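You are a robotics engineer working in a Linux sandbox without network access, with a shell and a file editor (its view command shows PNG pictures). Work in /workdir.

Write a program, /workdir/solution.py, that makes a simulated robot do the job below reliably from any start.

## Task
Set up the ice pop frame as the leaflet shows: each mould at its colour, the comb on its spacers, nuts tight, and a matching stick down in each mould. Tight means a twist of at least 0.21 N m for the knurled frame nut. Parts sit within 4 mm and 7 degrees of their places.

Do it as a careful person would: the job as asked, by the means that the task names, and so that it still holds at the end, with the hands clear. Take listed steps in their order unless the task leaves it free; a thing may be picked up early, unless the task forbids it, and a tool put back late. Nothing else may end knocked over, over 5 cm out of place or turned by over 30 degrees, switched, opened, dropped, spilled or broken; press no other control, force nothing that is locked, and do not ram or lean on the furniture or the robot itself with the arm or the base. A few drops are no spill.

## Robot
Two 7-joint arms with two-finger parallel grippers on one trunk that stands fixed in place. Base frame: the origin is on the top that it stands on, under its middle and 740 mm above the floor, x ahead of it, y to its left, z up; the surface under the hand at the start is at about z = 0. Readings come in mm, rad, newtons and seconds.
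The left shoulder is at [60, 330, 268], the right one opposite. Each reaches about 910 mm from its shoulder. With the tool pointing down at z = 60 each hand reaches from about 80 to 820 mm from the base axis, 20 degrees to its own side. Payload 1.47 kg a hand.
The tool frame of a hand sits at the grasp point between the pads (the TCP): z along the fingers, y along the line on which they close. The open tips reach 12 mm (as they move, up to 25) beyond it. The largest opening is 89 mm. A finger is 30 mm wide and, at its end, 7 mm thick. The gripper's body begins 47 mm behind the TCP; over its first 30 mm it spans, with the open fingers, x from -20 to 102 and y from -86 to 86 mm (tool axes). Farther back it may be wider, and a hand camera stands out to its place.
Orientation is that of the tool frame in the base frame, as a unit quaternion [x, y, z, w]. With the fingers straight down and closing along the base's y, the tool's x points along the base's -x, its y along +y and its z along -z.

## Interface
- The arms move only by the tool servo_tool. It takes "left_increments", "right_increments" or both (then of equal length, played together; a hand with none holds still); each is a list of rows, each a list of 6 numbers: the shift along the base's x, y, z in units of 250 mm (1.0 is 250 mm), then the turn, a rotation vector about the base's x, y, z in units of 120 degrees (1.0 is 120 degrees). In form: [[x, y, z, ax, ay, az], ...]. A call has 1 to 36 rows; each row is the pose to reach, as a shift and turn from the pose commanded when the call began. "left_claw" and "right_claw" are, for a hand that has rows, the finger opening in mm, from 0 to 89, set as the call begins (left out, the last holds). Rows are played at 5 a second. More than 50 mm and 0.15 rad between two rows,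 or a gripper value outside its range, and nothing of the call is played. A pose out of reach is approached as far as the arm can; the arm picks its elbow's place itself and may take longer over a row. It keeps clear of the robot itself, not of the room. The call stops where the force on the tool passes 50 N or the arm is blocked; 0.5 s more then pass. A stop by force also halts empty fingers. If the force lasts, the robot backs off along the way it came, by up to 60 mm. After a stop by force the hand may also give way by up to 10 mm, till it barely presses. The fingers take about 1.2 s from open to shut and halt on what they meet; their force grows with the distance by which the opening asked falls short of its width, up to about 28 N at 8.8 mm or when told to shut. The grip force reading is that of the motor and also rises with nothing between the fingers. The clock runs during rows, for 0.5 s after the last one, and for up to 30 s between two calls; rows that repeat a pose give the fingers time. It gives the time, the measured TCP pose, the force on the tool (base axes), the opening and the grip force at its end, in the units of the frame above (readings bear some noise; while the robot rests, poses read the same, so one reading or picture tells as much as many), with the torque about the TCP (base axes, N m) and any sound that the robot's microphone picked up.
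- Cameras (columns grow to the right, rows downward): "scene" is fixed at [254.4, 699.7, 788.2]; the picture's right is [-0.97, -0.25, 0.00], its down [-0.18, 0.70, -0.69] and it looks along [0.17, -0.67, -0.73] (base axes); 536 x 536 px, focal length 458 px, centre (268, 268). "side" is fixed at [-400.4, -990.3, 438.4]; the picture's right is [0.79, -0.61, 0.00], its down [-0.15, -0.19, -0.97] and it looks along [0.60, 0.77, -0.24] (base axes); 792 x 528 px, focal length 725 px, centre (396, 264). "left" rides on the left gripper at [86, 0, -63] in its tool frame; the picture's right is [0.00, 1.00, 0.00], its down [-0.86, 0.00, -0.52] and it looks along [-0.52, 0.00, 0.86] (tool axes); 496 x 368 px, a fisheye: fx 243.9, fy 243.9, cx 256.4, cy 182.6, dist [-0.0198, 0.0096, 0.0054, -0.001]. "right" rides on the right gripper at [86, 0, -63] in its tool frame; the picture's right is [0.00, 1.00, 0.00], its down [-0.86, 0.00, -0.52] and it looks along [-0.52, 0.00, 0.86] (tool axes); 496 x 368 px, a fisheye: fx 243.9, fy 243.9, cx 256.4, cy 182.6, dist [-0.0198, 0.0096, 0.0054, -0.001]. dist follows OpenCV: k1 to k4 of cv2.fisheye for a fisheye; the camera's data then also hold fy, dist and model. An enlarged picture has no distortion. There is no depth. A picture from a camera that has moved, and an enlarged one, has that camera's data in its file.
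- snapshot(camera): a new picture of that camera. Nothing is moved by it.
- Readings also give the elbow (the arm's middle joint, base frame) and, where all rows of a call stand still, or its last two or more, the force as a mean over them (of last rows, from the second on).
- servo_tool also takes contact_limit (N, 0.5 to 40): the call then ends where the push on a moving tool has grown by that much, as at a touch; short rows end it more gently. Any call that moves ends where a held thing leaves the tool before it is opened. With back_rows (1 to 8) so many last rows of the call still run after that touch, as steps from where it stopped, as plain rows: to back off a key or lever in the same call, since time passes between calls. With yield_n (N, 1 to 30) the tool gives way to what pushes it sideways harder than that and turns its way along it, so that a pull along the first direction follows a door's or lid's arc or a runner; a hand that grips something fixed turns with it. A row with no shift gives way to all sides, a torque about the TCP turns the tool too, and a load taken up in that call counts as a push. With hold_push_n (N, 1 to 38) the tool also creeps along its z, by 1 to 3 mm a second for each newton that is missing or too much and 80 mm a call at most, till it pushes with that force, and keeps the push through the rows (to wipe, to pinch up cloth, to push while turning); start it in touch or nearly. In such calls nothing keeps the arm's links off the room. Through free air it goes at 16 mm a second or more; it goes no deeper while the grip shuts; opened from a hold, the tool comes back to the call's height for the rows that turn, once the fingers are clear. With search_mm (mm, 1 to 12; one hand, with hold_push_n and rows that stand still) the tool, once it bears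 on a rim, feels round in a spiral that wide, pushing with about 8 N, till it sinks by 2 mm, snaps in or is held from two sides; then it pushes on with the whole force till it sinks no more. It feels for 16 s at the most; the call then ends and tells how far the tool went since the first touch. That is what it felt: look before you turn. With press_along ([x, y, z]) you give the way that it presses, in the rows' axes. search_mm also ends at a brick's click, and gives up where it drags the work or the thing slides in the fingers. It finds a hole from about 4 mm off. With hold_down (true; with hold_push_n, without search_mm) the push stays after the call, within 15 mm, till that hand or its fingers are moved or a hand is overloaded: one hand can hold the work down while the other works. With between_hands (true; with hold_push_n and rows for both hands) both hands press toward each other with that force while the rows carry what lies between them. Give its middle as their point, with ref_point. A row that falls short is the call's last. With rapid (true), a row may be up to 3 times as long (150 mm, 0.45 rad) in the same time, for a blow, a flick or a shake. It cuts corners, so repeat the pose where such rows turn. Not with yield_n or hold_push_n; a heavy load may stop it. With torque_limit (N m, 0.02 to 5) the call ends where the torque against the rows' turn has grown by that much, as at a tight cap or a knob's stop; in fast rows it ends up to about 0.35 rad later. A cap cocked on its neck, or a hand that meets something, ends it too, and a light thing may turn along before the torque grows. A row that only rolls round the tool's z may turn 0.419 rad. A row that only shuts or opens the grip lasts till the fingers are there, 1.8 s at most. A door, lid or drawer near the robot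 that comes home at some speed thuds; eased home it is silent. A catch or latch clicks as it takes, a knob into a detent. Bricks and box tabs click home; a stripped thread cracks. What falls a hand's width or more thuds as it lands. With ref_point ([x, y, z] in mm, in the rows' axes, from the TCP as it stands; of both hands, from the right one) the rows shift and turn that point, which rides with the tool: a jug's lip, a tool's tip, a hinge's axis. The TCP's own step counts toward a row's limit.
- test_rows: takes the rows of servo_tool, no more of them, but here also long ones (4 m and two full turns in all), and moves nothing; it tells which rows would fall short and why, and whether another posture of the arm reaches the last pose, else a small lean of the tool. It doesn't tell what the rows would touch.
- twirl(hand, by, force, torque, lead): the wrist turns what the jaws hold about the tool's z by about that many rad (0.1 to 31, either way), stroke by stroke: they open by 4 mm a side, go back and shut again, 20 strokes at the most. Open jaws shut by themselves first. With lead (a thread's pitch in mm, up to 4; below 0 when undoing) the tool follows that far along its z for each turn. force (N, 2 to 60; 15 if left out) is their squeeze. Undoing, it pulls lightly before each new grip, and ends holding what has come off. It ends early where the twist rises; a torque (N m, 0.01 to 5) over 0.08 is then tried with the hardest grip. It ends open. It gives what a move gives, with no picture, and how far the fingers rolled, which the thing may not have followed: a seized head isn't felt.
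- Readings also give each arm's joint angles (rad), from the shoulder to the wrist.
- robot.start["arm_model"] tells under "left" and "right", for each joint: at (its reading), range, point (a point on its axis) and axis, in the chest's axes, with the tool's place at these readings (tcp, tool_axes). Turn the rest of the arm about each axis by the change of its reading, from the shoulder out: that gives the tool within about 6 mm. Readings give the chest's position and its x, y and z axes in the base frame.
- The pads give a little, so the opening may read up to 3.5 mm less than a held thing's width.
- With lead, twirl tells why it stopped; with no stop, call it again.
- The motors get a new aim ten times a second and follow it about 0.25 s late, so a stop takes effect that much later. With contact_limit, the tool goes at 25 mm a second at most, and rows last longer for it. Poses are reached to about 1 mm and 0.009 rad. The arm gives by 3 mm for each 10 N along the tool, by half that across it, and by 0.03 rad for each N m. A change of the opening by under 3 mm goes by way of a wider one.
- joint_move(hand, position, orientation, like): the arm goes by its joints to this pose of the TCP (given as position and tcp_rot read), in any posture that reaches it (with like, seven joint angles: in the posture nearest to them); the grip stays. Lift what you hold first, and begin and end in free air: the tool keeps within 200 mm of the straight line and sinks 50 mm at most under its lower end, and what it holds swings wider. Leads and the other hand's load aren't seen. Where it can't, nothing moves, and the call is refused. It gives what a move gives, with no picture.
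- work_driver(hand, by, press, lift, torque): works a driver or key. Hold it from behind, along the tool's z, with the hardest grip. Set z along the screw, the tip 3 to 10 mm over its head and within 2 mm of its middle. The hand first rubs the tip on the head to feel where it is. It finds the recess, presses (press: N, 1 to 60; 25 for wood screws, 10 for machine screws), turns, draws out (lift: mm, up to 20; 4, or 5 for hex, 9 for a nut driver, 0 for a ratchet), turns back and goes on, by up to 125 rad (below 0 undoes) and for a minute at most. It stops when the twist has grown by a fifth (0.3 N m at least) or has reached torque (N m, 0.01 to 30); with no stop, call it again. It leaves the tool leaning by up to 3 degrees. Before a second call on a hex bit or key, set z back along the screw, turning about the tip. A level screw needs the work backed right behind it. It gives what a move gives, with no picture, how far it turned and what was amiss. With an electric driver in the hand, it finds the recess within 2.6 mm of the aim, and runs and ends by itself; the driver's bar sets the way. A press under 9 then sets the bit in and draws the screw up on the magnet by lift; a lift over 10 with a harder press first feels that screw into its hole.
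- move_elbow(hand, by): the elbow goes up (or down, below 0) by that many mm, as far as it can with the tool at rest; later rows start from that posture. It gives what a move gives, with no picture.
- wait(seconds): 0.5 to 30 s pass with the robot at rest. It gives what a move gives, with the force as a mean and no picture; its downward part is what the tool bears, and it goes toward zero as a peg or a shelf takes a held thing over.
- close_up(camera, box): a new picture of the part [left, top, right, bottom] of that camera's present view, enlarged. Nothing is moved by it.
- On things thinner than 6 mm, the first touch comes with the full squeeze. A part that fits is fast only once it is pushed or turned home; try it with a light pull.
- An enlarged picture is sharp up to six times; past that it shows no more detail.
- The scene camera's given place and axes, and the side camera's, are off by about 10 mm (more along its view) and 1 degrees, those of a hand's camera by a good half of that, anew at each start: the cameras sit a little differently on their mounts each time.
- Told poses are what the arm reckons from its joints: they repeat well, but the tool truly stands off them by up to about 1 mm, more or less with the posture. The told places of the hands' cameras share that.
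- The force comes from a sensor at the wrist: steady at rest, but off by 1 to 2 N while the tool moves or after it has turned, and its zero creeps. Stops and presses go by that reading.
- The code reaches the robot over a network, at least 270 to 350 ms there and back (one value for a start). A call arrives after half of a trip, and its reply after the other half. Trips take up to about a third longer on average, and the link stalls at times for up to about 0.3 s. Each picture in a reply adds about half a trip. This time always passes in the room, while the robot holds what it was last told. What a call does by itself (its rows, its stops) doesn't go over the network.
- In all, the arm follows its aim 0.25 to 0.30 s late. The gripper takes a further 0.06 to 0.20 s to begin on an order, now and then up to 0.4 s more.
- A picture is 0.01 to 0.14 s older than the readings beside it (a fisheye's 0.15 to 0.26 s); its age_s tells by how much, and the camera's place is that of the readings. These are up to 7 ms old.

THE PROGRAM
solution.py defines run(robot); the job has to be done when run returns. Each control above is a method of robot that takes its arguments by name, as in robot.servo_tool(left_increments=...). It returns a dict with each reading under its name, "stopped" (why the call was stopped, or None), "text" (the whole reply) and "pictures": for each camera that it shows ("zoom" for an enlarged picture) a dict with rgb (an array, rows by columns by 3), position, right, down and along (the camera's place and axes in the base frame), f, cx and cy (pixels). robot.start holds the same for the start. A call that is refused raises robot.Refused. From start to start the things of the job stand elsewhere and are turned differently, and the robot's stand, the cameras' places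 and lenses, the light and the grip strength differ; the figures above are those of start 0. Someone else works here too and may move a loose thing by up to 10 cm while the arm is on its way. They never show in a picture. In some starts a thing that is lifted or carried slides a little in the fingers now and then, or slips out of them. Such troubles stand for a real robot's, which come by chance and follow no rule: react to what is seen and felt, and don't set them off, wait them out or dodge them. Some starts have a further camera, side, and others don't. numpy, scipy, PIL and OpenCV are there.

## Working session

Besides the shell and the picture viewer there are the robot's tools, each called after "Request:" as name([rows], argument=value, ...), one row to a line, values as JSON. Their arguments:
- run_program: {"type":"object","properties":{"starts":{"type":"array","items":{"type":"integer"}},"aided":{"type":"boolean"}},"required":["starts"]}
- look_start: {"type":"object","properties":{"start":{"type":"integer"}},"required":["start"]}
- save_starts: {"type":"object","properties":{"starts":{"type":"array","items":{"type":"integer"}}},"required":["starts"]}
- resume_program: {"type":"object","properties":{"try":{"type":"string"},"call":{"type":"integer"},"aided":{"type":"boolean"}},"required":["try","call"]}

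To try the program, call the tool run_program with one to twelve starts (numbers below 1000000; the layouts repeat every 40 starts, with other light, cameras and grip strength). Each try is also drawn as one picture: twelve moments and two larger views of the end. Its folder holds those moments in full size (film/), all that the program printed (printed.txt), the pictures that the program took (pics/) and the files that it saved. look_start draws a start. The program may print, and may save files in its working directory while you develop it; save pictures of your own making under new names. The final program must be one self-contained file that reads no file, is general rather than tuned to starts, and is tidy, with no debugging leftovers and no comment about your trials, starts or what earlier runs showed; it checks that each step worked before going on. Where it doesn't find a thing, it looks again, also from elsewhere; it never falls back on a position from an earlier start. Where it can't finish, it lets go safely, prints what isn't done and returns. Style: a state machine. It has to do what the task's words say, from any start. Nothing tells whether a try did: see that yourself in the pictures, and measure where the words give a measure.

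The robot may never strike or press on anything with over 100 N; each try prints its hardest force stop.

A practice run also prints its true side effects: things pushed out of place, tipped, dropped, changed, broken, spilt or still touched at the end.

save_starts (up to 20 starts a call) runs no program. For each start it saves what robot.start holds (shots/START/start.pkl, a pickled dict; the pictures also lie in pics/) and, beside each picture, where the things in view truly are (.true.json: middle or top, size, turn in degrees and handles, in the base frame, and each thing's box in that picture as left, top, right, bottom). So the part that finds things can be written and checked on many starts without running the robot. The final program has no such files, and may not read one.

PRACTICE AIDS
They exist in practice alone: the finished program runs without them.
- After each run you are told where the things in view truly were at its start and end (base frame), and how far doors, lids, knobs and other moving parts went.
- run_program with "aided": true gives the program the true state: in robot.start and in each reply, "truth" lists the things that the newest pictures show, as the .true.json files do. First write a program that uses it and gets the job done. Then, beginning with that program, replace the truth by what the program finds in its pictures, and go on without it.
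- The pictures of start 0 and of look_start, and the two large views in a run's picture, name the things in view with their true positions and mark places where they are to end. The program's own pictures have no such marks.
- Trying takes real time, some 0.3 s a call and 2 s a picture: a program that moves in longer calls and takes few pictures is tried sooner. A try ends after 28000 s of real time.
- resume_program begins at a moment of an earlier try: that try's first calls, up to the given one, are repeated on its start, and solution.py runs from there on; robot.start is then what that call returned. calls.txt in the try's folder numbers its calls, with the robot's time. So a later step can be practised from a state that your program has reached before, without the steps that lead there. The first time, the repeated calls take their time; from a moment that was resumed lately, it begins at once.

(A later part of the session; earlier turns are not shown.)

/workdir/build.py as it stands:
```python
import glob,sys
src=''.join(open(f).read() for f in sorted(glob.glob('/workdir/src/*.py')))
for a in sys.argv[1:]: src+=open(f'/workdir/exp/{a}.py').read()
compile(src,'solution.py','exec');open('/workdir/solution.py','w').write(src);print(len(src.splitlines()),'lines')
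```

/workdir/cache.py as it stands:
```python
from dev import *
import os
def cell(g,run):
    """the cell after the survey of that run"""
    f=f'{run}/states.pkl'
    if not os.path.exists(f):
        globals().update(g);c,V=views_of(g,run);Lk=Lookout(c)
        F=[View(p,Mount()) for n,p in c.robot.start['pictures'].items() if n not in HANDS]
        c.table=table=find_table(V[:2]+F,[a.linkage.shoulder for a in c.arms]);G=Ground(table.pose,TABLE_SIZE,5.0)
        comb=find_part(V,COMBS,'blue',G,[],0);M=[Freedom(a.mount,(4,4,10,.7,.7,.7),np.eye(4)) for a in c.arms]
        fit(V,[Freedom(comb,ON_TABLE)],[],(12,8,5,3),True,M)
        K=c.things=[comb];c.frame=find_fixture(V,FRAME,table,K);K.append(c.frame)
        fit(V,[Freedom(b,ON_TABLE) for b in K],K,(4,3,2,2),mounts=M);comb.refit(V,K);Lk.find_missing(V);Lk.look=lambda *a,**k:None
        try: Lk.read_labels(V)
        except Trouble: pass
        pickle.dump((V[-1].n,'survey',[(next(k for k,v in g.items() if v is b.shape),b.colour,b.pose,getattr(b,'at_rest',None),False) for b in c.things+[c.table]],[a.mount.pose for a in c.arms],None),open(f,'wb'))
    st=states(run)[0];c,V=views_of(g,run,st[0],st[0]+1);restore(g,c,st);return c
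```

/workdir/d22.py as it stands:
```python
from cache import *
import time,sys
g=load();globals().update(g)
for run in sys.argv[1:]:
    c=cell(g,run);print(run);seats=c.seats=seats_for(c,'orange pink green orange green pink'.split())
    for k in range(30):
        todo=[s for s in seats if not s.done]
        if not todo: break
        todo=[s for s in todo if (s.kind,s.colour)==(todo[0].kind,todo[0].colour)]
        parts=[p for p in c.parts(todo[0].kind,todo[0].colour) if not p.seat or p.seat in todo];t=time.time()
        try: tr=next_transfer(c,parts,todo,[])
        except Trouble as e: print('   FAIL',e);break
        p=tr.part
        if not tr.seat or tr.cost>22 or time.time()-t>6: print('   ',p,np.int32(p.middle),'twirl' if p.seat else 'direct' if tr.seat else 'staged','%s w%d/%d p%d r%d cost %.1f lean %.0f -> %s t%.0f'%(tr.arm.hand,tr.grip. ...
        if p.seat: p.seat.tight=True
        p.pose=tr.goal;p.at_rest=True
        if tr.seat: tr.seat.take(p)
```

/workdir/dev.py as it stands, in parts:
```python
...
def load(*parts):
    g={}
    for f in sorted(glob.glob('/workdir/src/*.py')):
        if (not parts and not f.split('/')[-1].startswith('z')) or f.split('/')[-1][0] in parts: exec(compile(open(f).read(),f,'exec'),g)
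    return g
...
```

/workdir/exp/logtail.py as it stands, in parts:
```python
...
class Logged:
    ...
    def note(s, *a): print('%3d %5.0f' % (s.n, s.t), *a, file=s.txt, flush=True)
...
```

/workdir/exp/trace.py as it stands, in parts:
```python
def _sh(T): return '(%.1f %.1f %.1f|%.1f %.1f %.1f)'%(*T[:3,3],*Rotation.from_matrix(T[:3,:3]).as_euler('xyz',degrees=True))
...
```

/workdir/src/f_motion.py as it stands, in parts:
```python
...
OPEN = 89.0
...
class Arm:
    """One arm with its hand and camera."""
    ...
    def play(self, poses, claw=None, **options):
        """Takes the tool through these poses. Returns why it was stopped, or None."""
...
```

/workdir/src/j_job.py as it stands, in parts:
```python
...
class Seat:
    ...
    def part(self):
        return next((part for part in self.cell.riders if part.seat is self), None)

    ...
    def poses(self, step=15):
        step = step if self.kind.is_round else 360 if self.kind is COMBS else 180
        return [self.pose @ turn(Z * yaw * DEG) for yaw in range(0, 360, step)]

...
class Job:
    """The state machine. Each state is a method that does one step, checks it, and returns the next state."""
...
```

```bash
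cd /workdir && grep -h "== .* mould .*\(84.7\|0.0 180\)" runs/02[24]_start{4,5,6,7,8,11}*/notes.txt | cut -c10-140 | sed 's/mould //; s/cpu.*//' ; (python3 d22.py runs/022_start{42,43,45,46,47,49,50,52,54,56,61,72} runs/021_start{0,15,33} 2>&1 | cut -c1-160) 2>&1 | tail -45
```

```text
 == pink (277.6 307.7 9.5|-0.0 84.7 -172.4) right w56/63 p-70 r10 cost 38.8 -> (143.5 93.3 0.0|0.0 0.0 120.0) 
 == pink (277.6 307.7 9.5|-0.0 84.7 -172.4) right w56/63 p-70 r10 cost 57.3 -> (143.5 93.3 0.0|0.0 0.0 120.0) 
 == orange (535.9 471.6 9.5|0.0 84.7 -15.2) left w56/70 p-70 r0 cost 18.0 -> (293.0 460.0 0.0|0.0 0.0 -90.0) 
 == orange (540.0 476.0 9.5|0.0 84.7 -17.1) left w56/70 p-70 r0 cost 38.7 -> (293.0 460.0 0.0|0.0 0.0 -90.0) 
 == pink (240.9 230.9 9.5|0.0 84.7 -167.3) right w56/70 p90 r0 cost 6.2 -> (131.1 48.3 9.5|0.0 84.7 60.0) 
 == pink (131.5 48.7 9.5|0.0 84.7 60.1) right w56/70 p50 r0 cost 14.3 -> (152.0 84.5 0.0|0.0 0.0 120.0) 
 == orange (364.5 390.3 9.5|0.0 84.7 104.4) left w56/63 p-30 r0 cost 21.8 -> (532.0 268.5 0.0|0.0 0.0 180.0) 
 == green (267.2 420.6 9.5|0.0 84.7 97.4) left w56/70 p50 r0 cost 15.7 -> (272.0 468.5 0.0|0.0 0.0 150.0) 
 == green (313.7 396.3 9.5|-0.0 84.7 49.8) left w56/70 p50 r0 cost 16.1 -> (166.1 -59.8 0.0|0.0 0.0 -120.0) 
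 == green (365.3 388.3 21.4|84.7 -0.0 -179.3) left w32/46 p-40 r0 cost 18.0 -> (141.2 102.7 0.0|0.0 0.0 -60.0) 
 == pink (363.4 410.1 9.5|0.0 84.7 110.8) left w56/63 p-20 r-5 cost 30.5 -> pink mould at -72 mm 
 == orange (222.0 281.9 9.5|0.0 84.7 -167.8) right w84/89 p100 r-10 cost 29.8 -> (77.1 155.7 9.5|-0.0 84.7 -60.0) 
 == orange (222.0 281.9 9.5|0.0 84.7 -167.8) right w84/89 p80 r10 cost 37.0 -> (77.1 155.7 9.5|-0.0 84.7 -60.0) 
 == orange (76.9 156.8 9.5|0.0 84.7 -60.2) right w56/70 p-40 r0 cost 15.4 -> (398.0 -180.5 0.0|0.0 0.0 -90.0) 
 == pink (458.4 351.6 9.5|-0.0 84.7 20.7) left w56/70 p70 r0 cost 16.9 -> (509.0 374.5 0.0|0.0 0.0 -30.0) 
 == green (149.2 346.5 9.5|-0.0 84.7 -6.1) left w56/70 p60 r0 cost 16.3 -> (129.0 94.5 0.0|0.0 0.0 -150.0) 
 == orange (542.7 476.1 9.5|-0.0 84.7 -17.1) left w56/70 p-70 r0 cost 23.5 -> (292.0 435.5 0.0|0.0 0.0 -90.0) 
 == pink (603.4 579.6 9.5|0.0 84.7 32.9) left w56/70 p110 r0 cost 8.3 -> (632.0 473.7 9.5|0.0 84.7 90.0) 
 == pink (603.0 579.8 9.5|-0.0 84.7 32.8) left w84/89 p90 r0 cost 9.7 -> (612.0 373.7 9.5|0.0 84.7 90.0) 
 == pink (613.1 373.7 9.5|-0.0 84.7 90.4) left w56/70 p-20 r0 cost 20.3 -> pink mould at -72 mm 
runs/022_start42
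    pink mould [236 302  13] staged right w56/70 p-100 r0 cost 10.0 lean 15 -> [122 149   9] t85 1.0s
    pink mould [143 113  13] staged right w56/70 p-40 r0 cost 17.5 lean 45 -> [143 113   0] t0 0.5s
runs/022_start43
    orange mould [576 460  13] staged left w56/70 p-70 r0 cost 20.7 lean 15 -> [293 459   0] t0 0.2s
Traceback (most recent call last):
  File "/workdir/d22.py", line 11, in <module>
    try: tr=next_transfer(c,parts,todo,[])
            ~~~~~~~~~~~~~^^^^^^^^^^^^^^^^^
  File "/workdir/src/j_job.py", line 90, in next_transfer
    raise Trouble(f"the {parts[0]} can't be gripped as it seems to lie")
                         ~~~~~^^^
IndexError: list index out of range
```

```bash
cd /workdir && cat > exp/drop.py <<'E'
_DR={'on':False,'rng':None,'n':0}
_carry=Job.carry;_move=Arm.move
@functools.wraps(_carry)
def _c(s):
    if _DR['rng'] is None: _DR['rng']=np.random.default_rng(int(abs(sum(s.cell.robot.start['left_position'])*1000+s.cell.robot.start['pictures']['left']['f']*977)))
    _DR['on']=_DR['rng'].random()<DROPS.get(s.transfer.part.kind.name,0) and s.tries<1
    try: return _carry(s)
    finally: _DR['on']=False
Job.carry=_c
def _m(s,poses,claw=None):
    if not(_DR['on'] and s.load and len(poses)>5): return _move(s,poses,claw)
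    _DR['on']=False
    k=int(_DR['rng'].integers(1,len(poses)-3));_move(s,poses[:k])
    LOG.note('DROP',s.load,_sh(s.load.pose))
    load,s.load=s.load,None
    s.play(poses[k:k+3],min(s.opening+4,OPEN));s.load=load
    s.play([s.aim],0)
    _move(s,poses[k+3:])
Arm.move=_m
E
echo "DROPS={'stick':.35}" > exp/dp.py; python3 build.py logtail trace dp drop
```

```text
2314 lines
```

Request:
run_program(starts=[41,44,48,51,53,57,58,60,63,64,66,68])

```text
start 41: the program ran to its end; ended at 1208 s after 572 calls; force stops 0; side effects: none; picture: runs/025_start41/film.png
truly, at the start (base frame, mm): ice pop frame middle [370.0, 38.0, 65.0], turned -81.0 degrees; orange pop mould middle [403.0, 335.0, 50.0], turned -90.0 degrees; pink pop mould middle [317.0, 275.0, 50.0], turned -90.0 degrees; green pop mould middle [216.0, 362.0, 42.0], turned 17.0 degrees; orange pop mould middle [317.0, 335.0, 50.0], turned -90.0 degrees; green pop mould middle [403.0, 275.0, 50.0], turned -90.0 degrees; pink pop mould middle [416.0, 486.0, 42.0], turned 177.0 degrees; orange pop stick middle [353.0, -348.0, 62.0], turned -79.0 degrees; pink pop stick middle [403.0, -289.0, 62.0], turned -79.0 degrees; green pop stick middle [412.0, -336.0, 62.0], turned -79.0 degrees; orange pop stick middle [393.0, -242.0, 62.0], turned -79.0 degrees; green pop stick middle [334.0, -254.0, 62.0], turned -79.0 degrees; pink pop stick middle [344.0, -301.0, 62.0], turned -79.0 degrees; stick comb middle [252.0, 1.0, 6.0], turned -92.0 degrees; spacer middle [183.0, 129.0, 11.0], turned 16.0 degrees; spacer middle [168.0, -256.0, 11.0], turned -73.0 degrees
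truly, at the end (base frame, mm): ice pop frame middle [370.0, 38.0, 65.0], turned -81.0 degrees; orange pop mould middle [375.0, 15.0, 52.0], turned -81.0 degrees; pink pop mould middle [390.0, -81.0, 52.0], turned -81.0 degrees; green pop mould middle [368.0, 62.0, 52.0], turned 99.0 degrees; orange pop mould middle [353.0, 156.0, 52.0], turned -81.0 degrees; green pop mould middle [383.0, -33.0, 52.0], turned -81.0 degrees; pink pop mould middle [360.0, 109.0, 52.0], turned 99.0 degrees; orange pop stick middle [600.0, -210.0, 8.0], turned 96.0 degrees; pink pop stick middle [403.0, -289.0, 62.0], turned -79.0 degrees; green pop stick middle [412.0, -336.0, 62.0], turned -79.0 degrees; orange pop stick middle [354.0, 157.0, 96.0], turned -82.0 degrees; green pop stick middle [335.0, -254.0, 62.0], turned -79.0 degrees; pink pop stick middle [343.0, -302.0, 62.0], turned -78.0 degrees; stick comb middle [371.0, 39.0, 108.0], turned -81.0 degrees; spacer middle [345.0, 206.0, 91.0], turned -4.0 degrees; spacer middle [398.0, -130.0, 91.0], turned -26.0 degrees
Trouble in 'survey': joint_move was refused: it found no way there; nothing moved
Trouble in 'carry': the orange stick slipped out of the fingers
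Trouble in 'choose': the orange stick can't be gripped as it seems to lie
Trouble in 'choose': the orange stick can't be gripped as it seems to lie
Not done: orange stick at +24 mm, pink stick at -72 mm, pink stick at +120 mm, green stick at -24 mm
t 1207.7 calls 572

start 44: the program ran to its end; ended at 1011 s after 443 calls; force stops 0; side effects: none; picture: runs/025_start44/film.png
truly, at the start (base frame, mm): ice pop frame middle [351.0, -19.0, 65.0], turned -95.0 degrees; orange pop mould middle [604.0, 225.0, 42.0], turned -30.0 degrees; pink pop mould middle [317.0, 225.0, 50.0], turned -90.0 degrees; green pop mould middle [281.0, 414.0, 42.0], turned -55.0 degrees; orange pop mould middle [317.0, 285.0, 50.0], turned -90.0 degrees; green pop mould middle [507.0, 199.0, 42.0], turned 71.0 degrees; pink pop mould middle [388.0, 451.0, 42.0], turned -31.0 degrees; orange pop stick middle [322.0, -400.0, 62.0], turned -101.0 degrees; pink pop stick middle [390.0, -365.0, 62.0], turned -101.0 degrees; green pop stick middle [380.0, -412.0, 62.0], turned -101.0 degrees; orange pop stick middle [399.0, -318.0, 62.0], turned -101.0 degrees; green pop stick middle [340.0, -306.0, 62.0], turned -101.0 degrees; pink pop stick middle [331.0, -353.0, 62.0], turned -101.0 degrees; stick comb middle [214.0, -14.0, 6.0], turned -102.0 degrees; spacer middle [118.0, 157.0, 11.0], turned -55.0 degrees; spacer middle [73.0, -175.0, 11.0], turned -171.0 degrees
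truly, at the end (base frame, mm): ice pop frame middle [351.0, -19.0, 65.0], turned -95.0 degrees; orange pop mould middle [350.0, -43.0, 52.0], turned -95.0 degrees; pink pop mould middle [342.0, -139.0, 52.0], turned -95.0 degrees; green pop mould middle [355.0, 5.0, 52.0], turned -95.0 degrees; orange pop mould middle [362.0, 100.0, 52.0], turned -95.0 degrees; green pop mould middle [347.0, -91.0, 52.0], turned 85.0 degrees; pink pop mould middle [358.0, 52.0, 52.0], turned -95.0 degrees; orange pop stick middle [396.0, -122.0, 11.0], turned 163.0 degrees; pink pop stick middle [390.0, -365.0, 62.0], turned -101.0 degrees; green pop stick middle [381.0, -412.0, 62.0], turned -101.0 degrees; orange pop stick middle [363.0, 100.0, 96.0], turned -94.0 degrees; green pop stick middle [341.0, -306.0, 62.0], turned -101.0 degrees; pink pop stick middle [331.0, -353.0, 62.0], turned -101.0 degrees; stick comb middle [352.0, -19.0, 108.0], turned -95.0 degrees; spacer middle [367.0, 151.0, 91.0], turned -101.0 degrees; spacer middle [338.0, -189.0, 91.0], turned -118.0 degrees
Trouble in 'carry': the orange stick slipped out of the fingers
Trouble in 'choose': the orange stick can't be gripped as it seems to lie
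Trouble in 'choose': the orange stick can't be gripped as it seems to lie
Trouble in 'choose': the orange stick can't be gripped as it seems to lie
Not done: orange stick at +24 mm, pink stick at -72 mm, pink stick at +120 mm, green stick at -24 mm
t 1010.5 calls 443

start 48: the program ran to its end; ended at 1027 s after 419 calls; force stops 0; side effects: none; picture: runs/025_start48/film.png
truly, at the start (base frame, mm): ice pop frame middle [324.0, -23.0, 65.0], turned -78.0 degrees; orange pop mould middle [555.0, 270.0, 42.0], turned -113.0 degrees; pink pop mould middle [317.0, 225.0, 50.0], turned -90.0 degrees; green pop mould middle [378.0, 453.0, 42.0], turned -47.0 degrees; orange pop mould middle [317.0, 285.0, 50.0], turned -90.0 degrees; green pop mould middle [403.0, 225.0, 50.0], turned -90.0 degrees; pink pop mould middle [562.0, 361.0, 42.0], turned 13.0 degrees; orange pop stick middle [297.0, -401.0, 62.0], turned -116.0 degrees; pink pop stick middle [372.0, -384.0, 62.0], turned -116.0 degrees; green pop stick middle [351.0, -427.0, 62.0], turned -116.0 degrees; orange pop stick middle [393.0, -341.0, 62.0], turned -116.0 degrees; green pop stick middle [339.0, -314.0, 62.0], turned -116.0 degrees; pink pop stick middle [318.0, -358.0, 62.0], turned -116.0 degrees; stick comb middle [151.0, 49.0, 6.0], turned -84.0 degrees; spacer middle [220.0, 223.0, 11.0], turned -50.0 degrees; spacer middle [200.0, -306.0, 11.0], turned 135.0 degrees
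truly, at the end (base frame, mm): ice pop frame middle [324.0, -23.0, 65.0], turned -78.0 degrees; orange pop mould middle [330.0, -46.0, 52.0], turned -78.0 degrees; pink pop mould middle [351.0, -140.0, 52.0], turned -77.0 degrees; green pop mould middle [319.0, 0.0, 52.0], turned -77.0 degrees; orange pop mould middle [299.0, 94.0, 52.0], turned -77.0 degrees; green pop mould middle [340.0, -94.0, 52.0], turned -78.0 degrees; pink pop mould middle [309.0, 47.0, 52.0], turned -78.0 degrees; orange pop stick middle [101.0, 58.0, 6.0], turned 135.0 degrees; pink pop stick middle [372.0, -384.0, 62.0], turned -116.0 degrees; green pop stick middle [351.0, -427.0, 62.0], turned -116.0 degrees; orange pop stick middle [299.0, 94.0, 96.0], turned -77.0 degrees; green pop stick middle [339.0, -315.0, 62.0], turned -116.0 degrees; pink pop stick middle [318.0, -358.0, 62.0], turned -116.0 degrees; stick comb middle [324.0, -23.0, 108.0], turned -78.0 degrees; spacer middle [289.0, 143.0, 91.0], turned -34.0 degrees; spacer middle [361.0, -189.0, 91.0], turned 86.0 degrees
Trouble in 'approach': the white spacer isn't where it was
Trouble in 'carry': joint_move was refused: it found no way there; nothing moved
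Trouble in 'feel': the orange stick doesn't go into its seat
Trouble in 'recover': there is no place to set the orange stick down
Not done: orange stick at +24 mm, pink stick at -72 mm, pink stick at +120 mm, green stick at -24 mm
t 1027.3 calls 419

start 51: the program ran to its end; ended at 1317 s after 791 calls; force stops 0; side effects: none; picture: runs/025_start51/film.png
truly, at the start (base frame, mm): ice pop frame middle [348.0, 64.0, 65.0], turned -90.0 degrees; orange pop mould middle [415.0, 393.0, 50.0], turned -73.0 degrees; pink pop mould middle [351.0, 311.0, 50.0], turned -73.0 degrees; green pop mould middle [315.0, 425.0, 50.0], turned -73.0 degrees; orange pop mould middle [333.0, 368.0, 50.0], turned -73.0 degrees; green pop mould middle [466.0, 160.0, 42.0], turned 177.0 degrees; pink pop mould middle [397.0, 451.0, 50.0], turned -73.0 degrees; orange pop stick middle [321.0, -318.0, 62.0], turned -95.0 degrees; pink pop stick middle [385.0, -276.0, 62.0], turned -95.0 degrees; green pop stick middle [381.0, -324.0, 62.0], turned -95.0 degrees; orange pop stick middle [389.0, -228.0, 62.0], turned -95.0 degrees; green pop stick middle [330.0, -223.0, 62.0], turned -95.0 degrees; pink pop stick middle [325.0, -271.0, 62.0], turned -95.0 degrees; stick comb middle [254.0, 59.0, 6.0], turned -91.0 degrees; spacer middle [235.0, 275.0, 11.0], turned -177.0 degrees; spacer middle [188.0, -154.0, 11.0], turned -73.0 degrees
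truly, at the end (base frame, mm): ice pop frame middle [348.0, 64.0, 65.0], turned -90.0 degrees; orange pop mould middle [349.0, 183.0, 52.0], turned -90.0 degrees; pink pop mould middle [349.0, -57.0, 52.0], turned -90.0 degrees; green pop mould middle [349.0, 87.0, 52.0], turned -90.0 degrees; orange pop mould middle [350.0, 39.0, 52.0], turned -90.0 degrees; green pop mould middle [349.0, -7.0, 52.0], turned 90.0 degrees; pink pop mould middle [350.0, 135.0, 52.0], turned -90.0 degrees; orange pop stick middle [350.0, 40.0, 96.0], turned -90.0 degrees; pink pop stick middle [483.0, -93.0, 8.0], turned 90.0 degrees; green pop stick middle [381.0, -324.0, 62.0], turned -95.0 degrees; orange pop stick middle [350.0, 184.0, 96.0], turned -90.0 degrees; green pop stick middle [330.0, -223.0, 62.0], turned -95.0 degrees; pink pop stick middle [349.0, -55.0, 96.0], turned -90.0 degrees; stick comb middle [350.0, 65.0, 108.0], turned -90.0 degrees; spacer middle [349.0, 234.0, 91.0], turned 173.0 degrees; spacer middle [349.0, -106.0, 91.0], turned -64.0 degrees
Trouble in 'drag': the blue comb caught on something
Trouble in 'check': the orange stick isn't where it was put
Trouble in 'carry': the pink stick slipped out of the fingers
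Not done: pink stick at -72 mm, green stick at -24 mm, green stick at +72 mm
t 1316.8 calls 791

start 53: the program ran to its end; ended at 903 s after 361 calls; force stops 0; side effects: none; picture: runs/025_start53/film.png
truly, at the start (base frame, mm): ice pop frame middle [365.0, 163.0, 65.0], turned -86.0 degrees; orange pop mould middle [523.0, 480.0, 42.0], turned -134.0 degrees; pink pop mould middle [317.0, 425.0, 50.0], turned -90.0 degrees; green pop mould middle [317.0, 545.0, 50.0], turned -90.0 degrees; orange pop mould middle [317.0, 485.0, 50.0], turned -90.0 degrees; green pop mould middle [386.0, 396.0, 50.0], turned -87.0 degrees; pink pop mould middle [571.0, 578.0, 42.0], turned 23.0 degrees; orange pop stick middle [431.0, -210.0, 62.0], turned -57.0 degrees; pink pop stick middle [456.0, -138.0, 62.0], turned -57.0 degrees; green pop stick middle [481.0, -178.0, 62.0], turned -57.0 degrees; orange pop stick middle [430.0, -97.0, 62.0], turned -57.0 degrees; green pop stick middle [379.0, -129.0, 62.0], turned -57.0 degrees; pink pop stick middle [405.0, -170.0, 62.0], turned -57.0 degrees; stick comb middle [237.0, 135.0, 6.0], turned -87.0 degrees; spacer middle [173.0, 279.0, 11.0], turned -104.0 degrees; spacer middle [118.0, -34.0, 11.0], turned -103.0 degrees
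truly, at the end (base frame, mm): ice pop frame middle [365.0, 163.0, 65.0], turned -86.0 degrees; orange pop mould middle [368.0, 139.0, 52.0], turned -86.0 degrees; pink pop mould middle [375.0, 44.0, 52.0], turned -85.0 degrees; green pop mould middle [365.0, 187.0, 52.0], turned -86.0 degrees; orange pop mould middle [357.0, 282.0, 52.0], turned -86.0 degrees; green pop mould middle [372.0, 91.0, 52.0], turned -86.0 degrees; pink pop mould middle [361.0, 235.0, 52.0], turned 94.0 degrees; orange pop stick middle [368.0, 139.0, 96.0], turned -85.0 degrees; pink pop stick middle [456.0, -137.0, 62.0], turned -57.0 degrees; green pop stick middle [482.0, -178.0, 62.0], turned -57.0 degrees; orange pop stick middle [431.0, -97.0, 62.0], turned -48.0 degrees; green pop stick middle [379.0, -129.0, 62.0], turned -57.0 degrees; pink pop stick middle [405.0, -170.0, 62.0], turned -57.0 degrees; stick comb middle [366.0, 164.0, 108.0], turned -86.0 degrees; spacer middle [353.0, 333.0, 91.0], turned -142.0 degrees; spacer middle [379.0, -7.0, 91.0], turned -61.0 degrees
Trouble in 'carry': no free way for the right arm
Trouble in 'recover': there is no place to set the orange stick down
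Trouble in 'recover': there is no place to set the orange stick down
Trouble in 'recover': there is no place to set the orange stick down
Not done: orange stick at -120 mm, pink stick at -72 mm, pink stick at +120 mm, green stick at -24 m
t 902.6 calls 361

start 57: the program ran to its end; ended at 1300 s after 753 calls; force stops 0; side effects: none; picture: runs/025_start57/film.png
truly, at the start (base frame, mm): ice pop frame middle [401.0, 61.0, 65.0], turned -86.0 degrees; orange pop mould middle [403.0, 385.0, 50.0], turned -90.0 degrees; pink pop mould middle [317.0, 325.0, 50.0], turned -90.0 degrees; green pop mould middle [288.0, 528.0, 42.0], turned -163.0 degrees; orange pop mould middle [317.0, 385.0, 50.0], turned -90.0 degrees; green pop mould middle [403.0, 325.0, 50.0], turned -90.0 degrees; pink pop mould middle [495.0, 487.0, 42.0], turned -128.0 degrees; orange pop stick middle [407.0, -294.0, 62.0], turned -83.0 degrees; pink pop stick middle [461.0, -240.0, 62.0], turned -83.0 degrees; green pop stick middle [466.0, -287.0, 62.0], turned -83.0 degrees; orange pop stick middle [455.0, -192.0, 62.0], turned -83.0 degrees; green pop stick middle [396.0, -199.0, 62.0], turned -83.0 degrees; pink pop stick middle [401.0, -247.0, 62.0], turned -83.0 degrees; stick comb middle [192.0, 36.0, 6.0], turned -82.0 degrees; spacer middle [255.0, 264.0, 11.0], turned -34.0 degrees; spacer middle [264.0, -114.0, 11.0], turned -163.0 degrees
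truly, at the end (base frame, mm): ice pop frame middle [401.0, 61.0, 65.0], turned -86.0 degrees; orange pop mould middle [404.0, 37.0, 52.0], turned -86.0 degrees; pink pop mould middle [411.0, -59.0, 52.0], turned -86.0 degrees; green pop mould middle [401.0, 84.0, 52.0], turned 94.0 degrees; orange pop mould middle [394.0, 180.0, 52.0], turned -86.0 degrees; green pop mould middle [408.0, -11.0, 52.0], turned -86.0 degrees; pink pop mould middle [397.0, 132.0, 52.0], turned -86.0 degrees; orange pop stick middle [405.0, 37.0, 96.0], turned -86.0 degrees; pink pop stick middle [411.0, -58.0, 96.0], turned -86.0 degrees; green pop stick middle [467.0, -287.0, 62.0], turned -83.0 degrees; orange pop stick middle [395.0, 181.0, 96.0], turned -86.0 degrees; green pop stick middle [396.0, -199.0, 62.0], turned -83.0 degrees; pink pop stick middle [272.0, -11.0, 6.0], turned -120.0 degrees; stick comb middle [402.0, 62.0, 108.0], turned -86.0 degrees; spacer middle [390.0, 231.0, 91.0], turned -9.0 degrees; spacer middle [414.0, -108.0, 91.0], turned -133.0 degrees
Trouble in 'carry': the pink stick slipped out of the fingers
solution.py:2245: UserWarning: Gimbal lock detected. Setting third angle to zero since it is not possible to uniquely determine all angles.
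  try: gen.send((r,time.process_time()-t))
Not done: pink stick at -72 mm, green stick at -24 mm, green stick at +72 mm
t 1300.3 calls 753

start 58: the program ran to its end; ended at 901 s after 366 calls; force stops 0; side effects: none; picture: runs/025_start58/film.png
truly, at the start (base frame, mm): ice pop frame middle [402.0, -33.0, 65.0], turned -79.0 degrees; orange pop mould middle [495.0, 307.0, 42.0], turned 56.0 degrees; pink pop mould middle [317.0, 225.0, 50.0], turned -90.0 degrees; green pop mould middle [368.0, 445.0, 42.0], turned -155.0 degrees; orange pop mould middle [286.0, 310.0, 50.0], turned 120.0 degrees; green pop mould middle [403.0, 225.0, 50.0], turned -90.0 degrees; pink pop mould middle [586.0, 294.0, 42.0], turned -153.0 degrees; orange pop stick middle [374.0, -431.0, 62.0], turned -73.0 degrees; pink pop stick middle [417.0, -367.0, 62.0], turned -73.0 degrees; green pop stick middle [432.0, -413.0, 62.0], turned -73.0 degrees; orange pop stick middle [403.0, -321.0, 62.0], turned -73.0 degrees; green pop stick middle [346.0, -339.0, 62.0], turned -73.0 degrees; pink pop stick middle [360.0, -385.0, 62.0], turned -73.0 degrees; stick comb middle [267.0, -23.0, 6.0], turned -86.0 degrees; spacer middle [176.0, 128.0, 11.0], turned -76.0 degrees; spacer middle [184.0, -222.0, 11.0], turned -12.0 degrees
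truly, at the end (base frame, mm): ice pop frame middle [402.0, -33.0, 65.0], turned -79.0 degrees; orange pop mould middle [407.0, -57.0, 52.0], turned 101.0 degrees; pink pop mould middle [426.0, -151.0, 52.0], turned -79.0 degrees; green pop mould middle [399.0, -10.0, 52.0], turned -79.0 degrees; orange pop mould middle [381.0, 85.0, 52.0], turned 101.0 degrees; green pop mould middle [417.0, -104.0, 52.0], turned -79.0 degrees; pink pop mould middle [390.0, 37.0, 52.0], turned -79.0 degrees; orange pop stick middle [407.0, -55.0, 96.0], turned -79.0 degrees; pink pop stick middle [417.0, -367.0, 62.0], turned -73.0 degrees; green pop stick middle [432.0, -413.0, 62.0], turned -73.0 degrees; orange pop stick middle [357.0, 292.0, 16.0], turned 173.0 degrees; green pop stick middle [346.0, -339.0, 62.0], turned -73.0 degrees; pink pop stick middle [360.0, -385.0, 62.0], turned -73.0 degrees; stick comb middle [403.0, -32.0, 108.0], turned -79.0 degrees; spacer middle [371.0, 134.0, 91.0], turned -77.0 degrees; spacer middle [435.0, -200.0, 91.0], turned 26.0 degrees
Trouble in 'feel': the orange stick doesn't go into its seat
Trouble in 'recover': there is no place to set the orange stick down
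Trouble in 'recover': there is no place to set the orange stick down
Trouble in 'recover': there is no place to set the orange stick down
Not done: orange stick at -120 mm, pink stick at -72 mm, pink stick at +120 mm, green stick at -24 m
t 901.1 calls 366

start 60: the program ran to its end; ended at 903 s after 376 calls; force stops 0; side effects: none; picture: runs/025_start60/film.png
truly, at the start (base frame, mm): ice pop frame middle [392.0, 84.0, 65.0], turned -84.0 degrees; orange pop mould middle [403.0, 385.0, 50.0], turned -90.0 degrees; pink pop mould middle [317.0, 325.0, 50.0], turned -90.0 degrees; green pop mould middle [255.0, 557.0, 42.0], turned -5.0 degrees; orange pop mould middle [317.0, 385.0, 50.0], turned -90.0 degrees; green pop mould middle [533.0, 286.0, 42.0], turned 50.0 degrees; pink pop mould middle [416.0, 536.0, 42.0], turned -83.0 degrees; orange pop stick middle [220.0, -295.0, 62.0], turned -91.0 degrees; pink pop stick middle [281.0, -248.0, 62.0], turned -91.0 degrees; green pop stick middle [280.0, -296.0, 62.0], turned -91.0 degrees; orange pop stick middle [282.0, -200.0, 62.0], turned -91.0 degrees; green pop stick middle [222.0, -199.0, 62.0], turned -91.0 degrees; pink pop stick middle [221.0, -247.0, 62.0], turned -91.0 degrees; stick comb middle [257.0, 35.0, 6.0], turned -79.0 degrees; spacer middle [168.0, 223.0, 11.0], turned 4.0 degrees; spacer middle [158.0, -74.0, 11.0], turned 82.0 degrees
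truly, at the end (base frame, mm): ice pop frame middle [392.0, 84.0, 65.0], turned -84.0 degrees; orange pop mould middle [396.0, 60.0, 52.0], turned -84.0 degrees; pink pop mould middle [405.0, -36.0, 52.0], turned -84.0 degrees; green pop mould middle [390.0, 108.0, 52.0], turned -84.0 degrees; orange pop mould middle [381.0, 203.0, 52.0], turned -84.0 degrees; green pop mould middle [401.0, 12.0, 52.0], turned 96.0 degrees; pink pop mould middle [386.0, 155.0, 52.0], turned -84.0 degrees; orange pop stick middle [220.0, -295.0, 62.0], turned -91.0 degrees; pink pop stick middle [281.0, -248.0, 62.0], turned -91.0 degrees; green pop stick middle [280.0, -296.0, 62.0], turned -91.0 degrees; orange pop stick middle [282.0, -200.0, 62.0], turned -91.0 degrees; green pop stick middle [222.0, -199.0, 62.0], turned -91.0 degrees; pink pop stick middle [221.0, -247.0, 62.0], turned -91.0 degrees; stick comb middle [393.0, 85.0, 108.0], turned -84.0 degrees; spacer middle [375.0, 253.0, 91.0], turned -12.0 degrees; spacer middle [410.0, -85.0, 91.0], turned 98.0 degrees
Trouble in 'choose': the yellow nut can't be gripped as it seems to lie
Trouble in 'choose': the yellow nut can't be gripped as it seems to lie
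Trouble in 'choose': the yellow nut can't be gripped as it seems to lie
Trouble in 'choose': the yellow nut can't be gripped as it seems to lie
Not done: yellow nut at +170 mm, orange stick at -120 mm, orange stick at +24 mm, pink stick at -72 
t 902.5 calls 376

start 63: the program ran to its end; ended at 1986 s after 993 calls; force stops 0; side effects: none; picture: runs/025_start63/film.png
truly, at the start (base frame, mm): ice pop frame middle [378.0, -35.0, 65.0], turned -88.0 degrees; orange pop mould middle [510.0, 342.0, 42.0], turned 7.0 degrees; pink pop mould middle [317.0, 225.0, 50.0], turned -90.0 degrees; green pop mould middle [226.0, 390.0, 42.0], turned -73.0 degrees; orange pop mould middle [317.0, 285.0, 50.0], turned -90.0 degrees; green pop mould middle [420.0, 258.0, 50.0], turned -87.0 degrees; pink pop mould middle [565.0, 432.0, 42.0], turned -83.0 degrees; orange pop stick middle [401.0, -416.0, 62.0], turned -80.0 degrees; pink pop stick middle [452.0, -358.0, 62.0], turned -80.0 degrees; green pop stick middle [460.0, -405.0, 62.0], turned -80.0 degrees; orange pop stick middle [444.0, -311.0, 62.0], turned -80.0 degrees; green pop stick middle [384.0, -321.0, 62.0], turned -80.0 degrees; pink pop stick middle [393.0, -369.0, 62.0], turned -80.0 degrees; stick comb middle [278.0, -95.0, 6.0], turned -87.0 degrees; spacer middle [116.0, 150.0, 11.0], turned -87.0 degrees; spacer middle [261.0, -329.0, 11.0], turned -101.0 degrees
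truly, at the end (base frame, mm): ice pop frame middle [366.0, -50.0, 47.0], turned -111.0 degrees; orange pop mould middle [416.0, 60.0, 43.0], turned 69.0 degrees; pink pop mould middle [331.0, -164.0, 43.0], turned -111.0 degrees; green pop mould middle [382.0, -30.0, 43.0], turned 69.0 degrees; orange pop mould middle [365.0, -75.0, 43.0], turned -111.0 degrees; green pop mould middle [348.0, -120.0, 43.0], turned -111.0 degrees; pink pop mould middle [399.0, 15.0, 43.0], turned -111.0 degrees; orange pop stick middle [286.0, -47.0, 23.0], turned -107.0 degrees; pink pop stick middle [451.0, -358.0, 62.0], turned -80.0 degrees; green pop stick middle [460.0, -405.0, 62.0], turned -80.0 degrees; orange pop stick middle [336.0, -12.0, 69.0], turned 159.0 degrees; green pop stick middle [384.0, -321.0, 62.0], turned -80.0 degrees; pink pop stick middle [392.0, -369.0, 62.0], turned -80.0 degrees; stick comb middle [326.0, -34.0, 49.0], turned -111.0 degrees; spacer middle [402.0, 118.0, 49.0], turned -113.0 degrees; spacer middle [281.0, -200.0, 48.0], turned -111.0 degrees
Trouble in 'carry': joint_move was refused: it found no way there; nothing moved
Trouble in 'carry': the orange stick slipped out of the fingers
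Trouble in 'choose': the orange stick can't be gripped as it seems to lie
Trouble in 'choose': the orange stick can't be gripped as it seems to lie
solution.py:2245: UserWarning: Gimbal lock detected. Setting third angle to zero since it is not possible to uniquely determine all angles.
  try: gen.send((r,time.process_time()-t))
Not done: orange stick at -120 mm, pink stick at -72 mm, pink stick at +120 mm, green stick at -24 m
t 1985.4 calls 993

start 64: the program ran to its end; ended at 1350 s after 774 calls; force stops 0; side effects: none; picture: runs/025_start64/film.png
truly, at the start (base frame, mm): ice pop frame middle [256.0, 31.0, 65.0], turned -84.0 degrees; orange pop mould middle [431.0, 362.0, 50.0], turned -93.0 degrees; pink pop mould middle [342.0, 308.0, 50.0], turned -93.0 degrees; green pop mould middle [349.0, 427.0, 50.0], turned -93.0 degrees; orange pop mould middle [345.0, 367.0, 50.0], turned -93.0 degrees; green pop mould middle [381.0, 176.0, 42.0], turned 11.0 degrees; pink pop mould middle [435.0, 422.0, 50.0], turned -93.0 degrees; orange pop stick middle [365.0, -349.0, 62.0], turned -76.0 degrees; pink pop stick middle [412.0, -288.0, 62.0], turned -76.0 degrees; green pop stick middle [424.0, -335.0, 62.0], turned -76.0 degrees; orange pop stick middle [401.0, -241.0, 62.0], turned -76.0 degrees; green pop stick middle [343.0, -256.0, 62.0], turned -76.0 degrees; pink pop stick middle [354.0, -302.0, 62.0], turned -76.0 degrees; stick comb middle [79.0, -34.0, 6.0], turned -89.0 degrees; spacer middle [253.0, 262.0, 11.0], turned -86.0 degrees; spacer middle [134.0, -71.0, 11.0], turned -21.0 degrees
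truly, at the end (base frame, mm): ice pop frame middle [256.0, 32.0, 65.0], turned -84.0 degrees; orange pop mould middle [259.0, 9.0, 52.0], turned -84.0 degrees; pink pop mould middle [270.0, -87.0, 52.0], turned -84.0 degrees; green pop mould middle [254.0, 56.0, 52.0], turned -84.0 degrees; orange pop mould middle [244.0, 151.0, 52.0], turned -84.0 degrees; green pop mould middle [265.0, -40.0, 52.0], turned 96.0 degrees; pink pop mould middle [249.0, 104.0, 52.0], turned -84.0 degrees; orange pop stick middle [260.0, 8.0, 96.0], turned -82.0 degrees; pink pop stick middle [412.0, -288.0, 62.0], turned -76.0 degrees; green pop stick middle [424.0, -335.0, 62.0], turned -76.0 degrees; orange pop stick middle [399.0, 22.0, 6.0], turned 150.0 degrees; green pop stick middle [343.0, -256.0, 62.0], turned -76.0 degrees; pink pop stick middle [354.0, -302.0, 62.0], turned -76.0 degrees; stick comb middle [257.0, 32.0, 108.0], turned -84.0 degrees; spacer middle [239.0, 201.0, 91.0], turned -92.0 degrees; spacer middle [275.0, -136.0, 91.0], turned -49.0 degrees
Trouble in 'check': the blue comb isn't where it was put
Trouble in 'approach': the yellow nut isn't where it was
Trouble in 'carry': the orange stick slipped out of the fingers
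solution.py:2245: UserWarning: Gimbal lock detected. Setting third angle to zero since it is not possible to uniquely determine all angles.
  try: gen.send((r,time.process_time()-t))
Not done: orange stick at -120 mm, pink stick at -72 mm, pink stick at +120 mm, green stick at -24 m
t 1349.9 calls 774

start 66: the program ran to its end; ended at 1126 s after 517 calls; force stops 1, the hardest at 50 N; side effects: none; picture: runs/025_start66/film.png
truly, at the start (base frame, mm): ice pop frame middle [335.0, -33.0, 65.0], turned -90.0 degrees; orange pop mould middle [427.0, 312.0, 50.0], turned 89.0 degrees; pink pop mould middle [317.0, 225.0, 50.0], turned -90.0 degrees; green pop mould middle [317.0, 345.0, 50.0], turned -90.0 degrees; orange pop mould middle [317.0, 285.0, 50.0], turned -90.0 degrees; green pop mould middle [517.0, 218.0, 42.0], turned 95.0 degrees; pink pop mould middle [353.0, 477.0, 42.0], turned 156.0 degrees; orange pop stick middle [402.0, -392.0, 62.0], turned -85.0 degrees; pink pop stick middle [458.0, -339.0, 62.0], turned -85.0 degrees; green pop stick middle [462.0, -387.0, 62.0], turned -85.0 degrees; orange pop stick middle [454.0, -291.0, 62.0], turned -85.0 degrees; green pop stick middle [394.0, -296.0, 62.0], turned -85.0 degrees; pink pop stick middle [398.0, -344.0, 62.0], turned -85.0 degrees; stick comb middle [205.0, -10.0, 6.0], turned -86.0 degrees; spacer middle [184.0, 222.0, 11.0], turned -153.0 degrees; spacer middle [337.0, -325.0, 11.0], turned 73.0 degrees
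truly, at the end (base frame, mm): ice pop frame middle [334.0, -33.0, 65.0], turned -89.0 degrees; orange pop mould middle [334.0, 87.0, 52.0], turned 91.0 degrees; pink pop mould middle [337.0, -153.0, 52.0], turned -89.0 degrees; green pop mould middle [335.0, -9.0, 52.0], turned -89.0 degrees; orange pop mould middle [336.0, -57.0, 52.0], turned -89.0 degrees; green pop mould middle [336.0, -105.0, 52.0], turned 91.0 degrees; pink pop mould middle [335.0, 39.0, 52.0], turned 91.0 degrees; orange pop stick middle [404.0, -159.0, 9.0], turned 1.0 degrees; pink pop stick middle [458.0, -339.0, 62.0], turned -85.0 degrees; green pop stick middle [462.0, -387.0, 62.0], turned -85.0 degrees; orange pop stick middle [334.0, 87.0, 96.0], turned -89.0 degrees; green pop stick middle [394.0, -296.0, 62.0], turned -85.0 degrees; pink pop stick middle [399.0, -344.0, 62.0], turned -85.0 degrees; stick comb middle [335.0, -33.0, 108.0], turned -89.0 degrees; spacer middle [333.0, 137.0, 91.0], turned -178.0 degrees; spacer middle [338.0, -203.0, 91.0], turned 55.0 degrees
Trouble in 'approach': stopped in row 17 (right hand): the force on the tool passed its limit at 50 
Trouble in 'carry': the orange stick slipped out of the fingers
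Trouble in 'choose': no orange stick is in sight
Trouble in 'choose': the orange stick can't be gripped as it seems to lie
Not done: orange stick at +24 mm, pink stick at -72 mm, pink stick at +120 mm, green stick at -24 mm
t 1125.8 calls 517

start 68: the program ran to its end; ended at 1382 s after 675 calls; force stops 0; side effects: none; picture: runs/025_start68/film.png
truly, at the start (base frame, mm): ice pop frame middle [355.0, -49.0, 65.0], turned -88.0 degrees; orange pop mould middle [391.0, 287.0, 50.0], turned -91.0 degrees; pink pop mould middle [304.0, 228.0, 50.0], turned -91.0 degrees; green pop mould middle [371.0, 445.0, 42.0], turned -152.0 degrees; orange pop mould middle [305.0, 288.0, 50.0], turned -91.0 degrees; green pop mould middle [390.0, 227.0, 50.0], turned -91.0 degrees; pink pop mould middle [548.0, 322.0, 42.0], turned -5.0 degrees; orange pop stick middle [363.0, -407.0, 62.0], turned -89.0 degrees; pink pop stick middle [422.0, -358.0, 62.0], turned -89.0 degrees; green pop stick middle [423.0, -406.0, 62.0], turned -89.0 degrees; orange pop stick middle [422.0, -310.0, 62.0], turned -89.0 degrees; green pop stick middle [362.0, -311.0, 62.0], turned -89.0 degrees; pink pop stick middle [362.0, -359.0, 62.0], turned -89.0 degrees; stick comb middle [181.0, -21.0, 6.0], turned -76.0 degrees; spacer middle [238.0, 243.0, 11.0], turned -84.0 degrees; spacer middle [275.0, -362.0, 11.0], turned 155.0 degrees
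truly, at the end (base frame, mm): ice pop frame middle [355.0, -49.0, 65.0], turned -88.0 degrees; orange pop mould middle [357.0, -74.0, 52.0], turned -88.0 degrees; pink pop mould middle [360.0, -170.0, 52.0], turned -88.0 degrees; green pop mould middle [356.0, -24.0, 52.0], turned -88.0 degrees; orange pop mould middle [352.0, 70.0, 52.0], turned -88.0 degrees; green pop mould middle [359.0, -121.0, 52.0], turned -88.0 degrees; pink pop mould middle [354.0, 22.0, 52.0], turned -88.0 degrees; orange pop stick middle [358.0, -74.0, 96.0], turned -88.0 degrees; pink pop stick middle [354.0, 22.0, 96.0], turned 92.0 degrees; green pop stick middle [360.0, -122.0, 96.0], turned -88.0 degrees; orange pop stick middle [353.0, 70.0, 96.0], turned -88.0 degrees; green pop stick middle [356.0, -26.0, 96.0], turned -88.0 degrees; pink pop stick middle [361.0, -170.0, 96.0], turned -88.0 degrees; stick comb middle [356.0, -50.0, 108.0], turned -88.0 degrees; spacer middle [350.0, 121.0, 91.0], turned -115.0 degrees; spacer middle [362.0, -219.0, 91.0], turned -180.0 degrees
Trouble in 'approach': the yellow nut isn't where it was
Trouble in 'check': the orange stick isn't where it was put
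Trouble in 'carry': the pink stick slipped out of the fingers
solution.py:2245: UserWarning: Gimbal lock detected. Setting third angle to zero since it is not possible to uniquely determine all angles.
  try: gen.send((r,time.process_time()-t))
Trouble in 'carry': the pink stick slipped out of the fingers
The frame is set up.
t 1381.1 calls 675
```

```bash
cd /workdir && cat > tr.sh <<'E'
#!/bin/bash
# tr.sh run pattern before after
grep -m1 -B$3 -A$4 "$2" runs/$1/notes.txt | cut -c1-170
E
chmod +x tr.sh; echo 66; ./tr.sh 025_start66 "passed its limit" 3 4; echo 58;  ./tr.sh 025_start58 "TROUBLE feel" 9 1; echo 48; ./tr.sh 025_start48 "TROUBLE feel" 9 1; ./tr.sh 025_start48 "REFUSED" 3 3; echo 53; ./tr.sh 025_start53 "TROUBLE carry" 6 1; echo 60; ./tr.sh 025_start60 "TROUBLE choose" 2 1; echo 63;  ./tr.sh 025_start63 "REFUSED" 3 3; echo 41;  ./tr.sh 025_start41 "REFUSED" 3 3
```

```text
66
174   298     refit white spacer [0.6 -0.0 0.0|-0.1 -0.4 -3.1] 1.00
174   298 == white spacer (184.6 220.9 -0.0|0.0 -0.0 30.9) right w20/34 p-10 r0 cost 6.0 -> white spacer at -170 mm cpu 0.8
174   298     detour 106 cpu 0.2
182   326 stopped servo_tool stopped in row 17 (right hand): the force on the tool passed its limit at 50 N (the readings are from after the stop); the commanded pose is 
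182   326 TROUBLE travel stopped in row 17 (right hand): the force on the tool passed its limit at 50 N (the readings are from after the stop); the commanded pose is now 
182   326 TROUBLE approach stopped in row 17 (right hand): the force on the tool passed its limit at 50 N (the readings are from after the stop); the commanded pose is no
198   356     frame True [-1.1 0.1 0.2|0.0 -0.0 -0.0] 0.88 1152
198   356   recover cpu 0.9
58
321   790     frame True [-0.0 0.2 -0.5|-0.0 0.0 -0.0] 0.96 153
321   790     refit orange stick [-0.6 -3.0 -3.5|-2.9 0.4 1.6] 0.79
321   790 == orange stick (402.6 -319.8 4.0|0.0 0.0 108.8) right w16/30 p0 r0 cost 1.4 -> orange stick at -120 mm cpu 0.0
325   793     refit orange stick [1.2 0.1 -0.0|0.0 0.0 1.7] 0.80
327   799   grip 16.1 [ 0.1 -0.1 -0.2]
336   810     load [2.8 -0.5 -1.5|-0.0 -4.8 -0.1] 0.70 504
336   810     frame True [-0.7 -0.5 0.4|-0.0 0.0 -0.1] 0.98 123
337   815 stopped servo_tool stopped in row 7 (right hand): the force on the tool changed by as much as was asked; the commanded pose now lies on the row's line, as far a
337   815   lower [0.5 -0.6 71.0|-0.2 -0.2 0.2] [ 0.  -0.2  0.7] [-0.04  0.02  0.  ]
339   835 TROUBLE feel the orange stick doesn't go into its seat
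340   837 TROUBLE recover there is no place to set the orange stick down
48
374   922 == orange stick (296.5 -401.4 4.0|0.0 0.0 60.9) right w16/30 p0 r0 cost 2.2 -> orange stick at +24 mm cpu 0.0
378   926     refit orange stick [0.3 -0.2 -0.0|0.0 0.0 8.7] 0.84
378   926 == orange stick (296.7 -401.6 4.0|0.0 0.0 69.6) right w16/30 p0 r0 cost 1.1 -> orange stick at +24 mm cpu 0.0
381   929     refit orange stick [0.3 -0.1 -0.0|0.0 -0.0 -6.1] 0.83
383   934   grip 16.0 [0.  0.1 0.1]
390   940     load [2.4 0.3 -1.5|-0.2 -3.8 0.0] 0.76 506
390   940     frame True [-0.1 0.1 0.4|-0.0 -0.0 -0.0] 0.97 159
391   945 stopped servo_tool stopped in row 7 (right hand): the force on the tool changed by as much as was asked; the commanded pose now lies on the row's line, as far a
391   945   lower [0.4 0.4 71.1|0.2 0.1 -0.1] [-0.6 -0.2  0.6] [-0.01  0.    0.  ]
393   964 TROUBLE feel the orange stick doesn't go into its seat
394   967 TROUBLE recover there is no place to set the orange stick down
227   409     refit blue comb [-0.4 0.4 -0.0|-0.0 -0.0 0.1] 0.93
229   414   grip 36.0 [0.4 0.9 2. ]
231   416     detour 28 cpu 0.0
234   418 REFUSED joint_move it found no way there; nothing moved
234   418 TROUBLE travel joint_move was refused: it found no way there; nothing moved
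234   418 TROUBLE carry joint_move was refused: it found no way there; nothing moved
235   421   recover cpu 0.1
53
326   823     frame True [-0.0 -0.2 -0.4|0.0 -0.0 0.0] 0.96 160
326   823     refit orange stick [-1.0 3.5 0.6|1.5 0.3 0.6] 0.63
326   823 == orange stick (430.4 -96.7 4.0|-0.0 0.0 136.8) right w16/30 p0 r0 cost 1.3 -> orange stick at -120 mm cpu 0.0
330   826     refit orange stick [-0.8 0.5 -0.0|-0.0 0.0 -5.7] 0.72
332   832   grip 17.2 [-0.1 -0.6  0.4]
334   834 TROUBLE travel no free way for the right arm
334   834 TROUBLE carry no free way for the right arm
335   837 TROUBLE recover there is no place to set the orange stick down
60
264   589     frame True [0.8 0.4 0.1|-0.0 -0.0 0.1] 0.94 112
264   589     refit yellow nut [-0.7 -0.9 1.6|0.0 0.3 0.8] 0.99
264   589 TROUBLE choose the yellow nut can't be gripped as it seems to lie
273   613     frame True [-0.3 0.2 0.1|-0.0 -0.0 0.0] 0.95 1285
63
148   271 == green mould (225.0 390.0 0.0|0.0 0.0 106.6) right w56/70 p-10 r0 cost 11.1 -> green mould at -24 mm cpu 0.2
154   285     refit green mould [0.7 0.7 0.0|0.0 0.0 0.1] 0.94
156   291   grip 56.0 [ 0.1 -0.1  0.1]
163   305 REFUSED joint_move it found no way there; nothing moved
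163   305 TROUBLE travel joint_move was refused: it found no way there; nothing moved
163   305 TROUBLE carry joint_move was refused: it found no way there; nothing moved
164   308   recover cpu 0.0
41
 39    90 REFUSED joint_move it found no way there; nothing moved
 39    90 TROUBLE travel joint_move was refused: it found no way there; nothing moved
 39    90 TROUBLE survey joint_move was refused: it found no way there; nothing moved
 39    90   recover cpu 0.0
```

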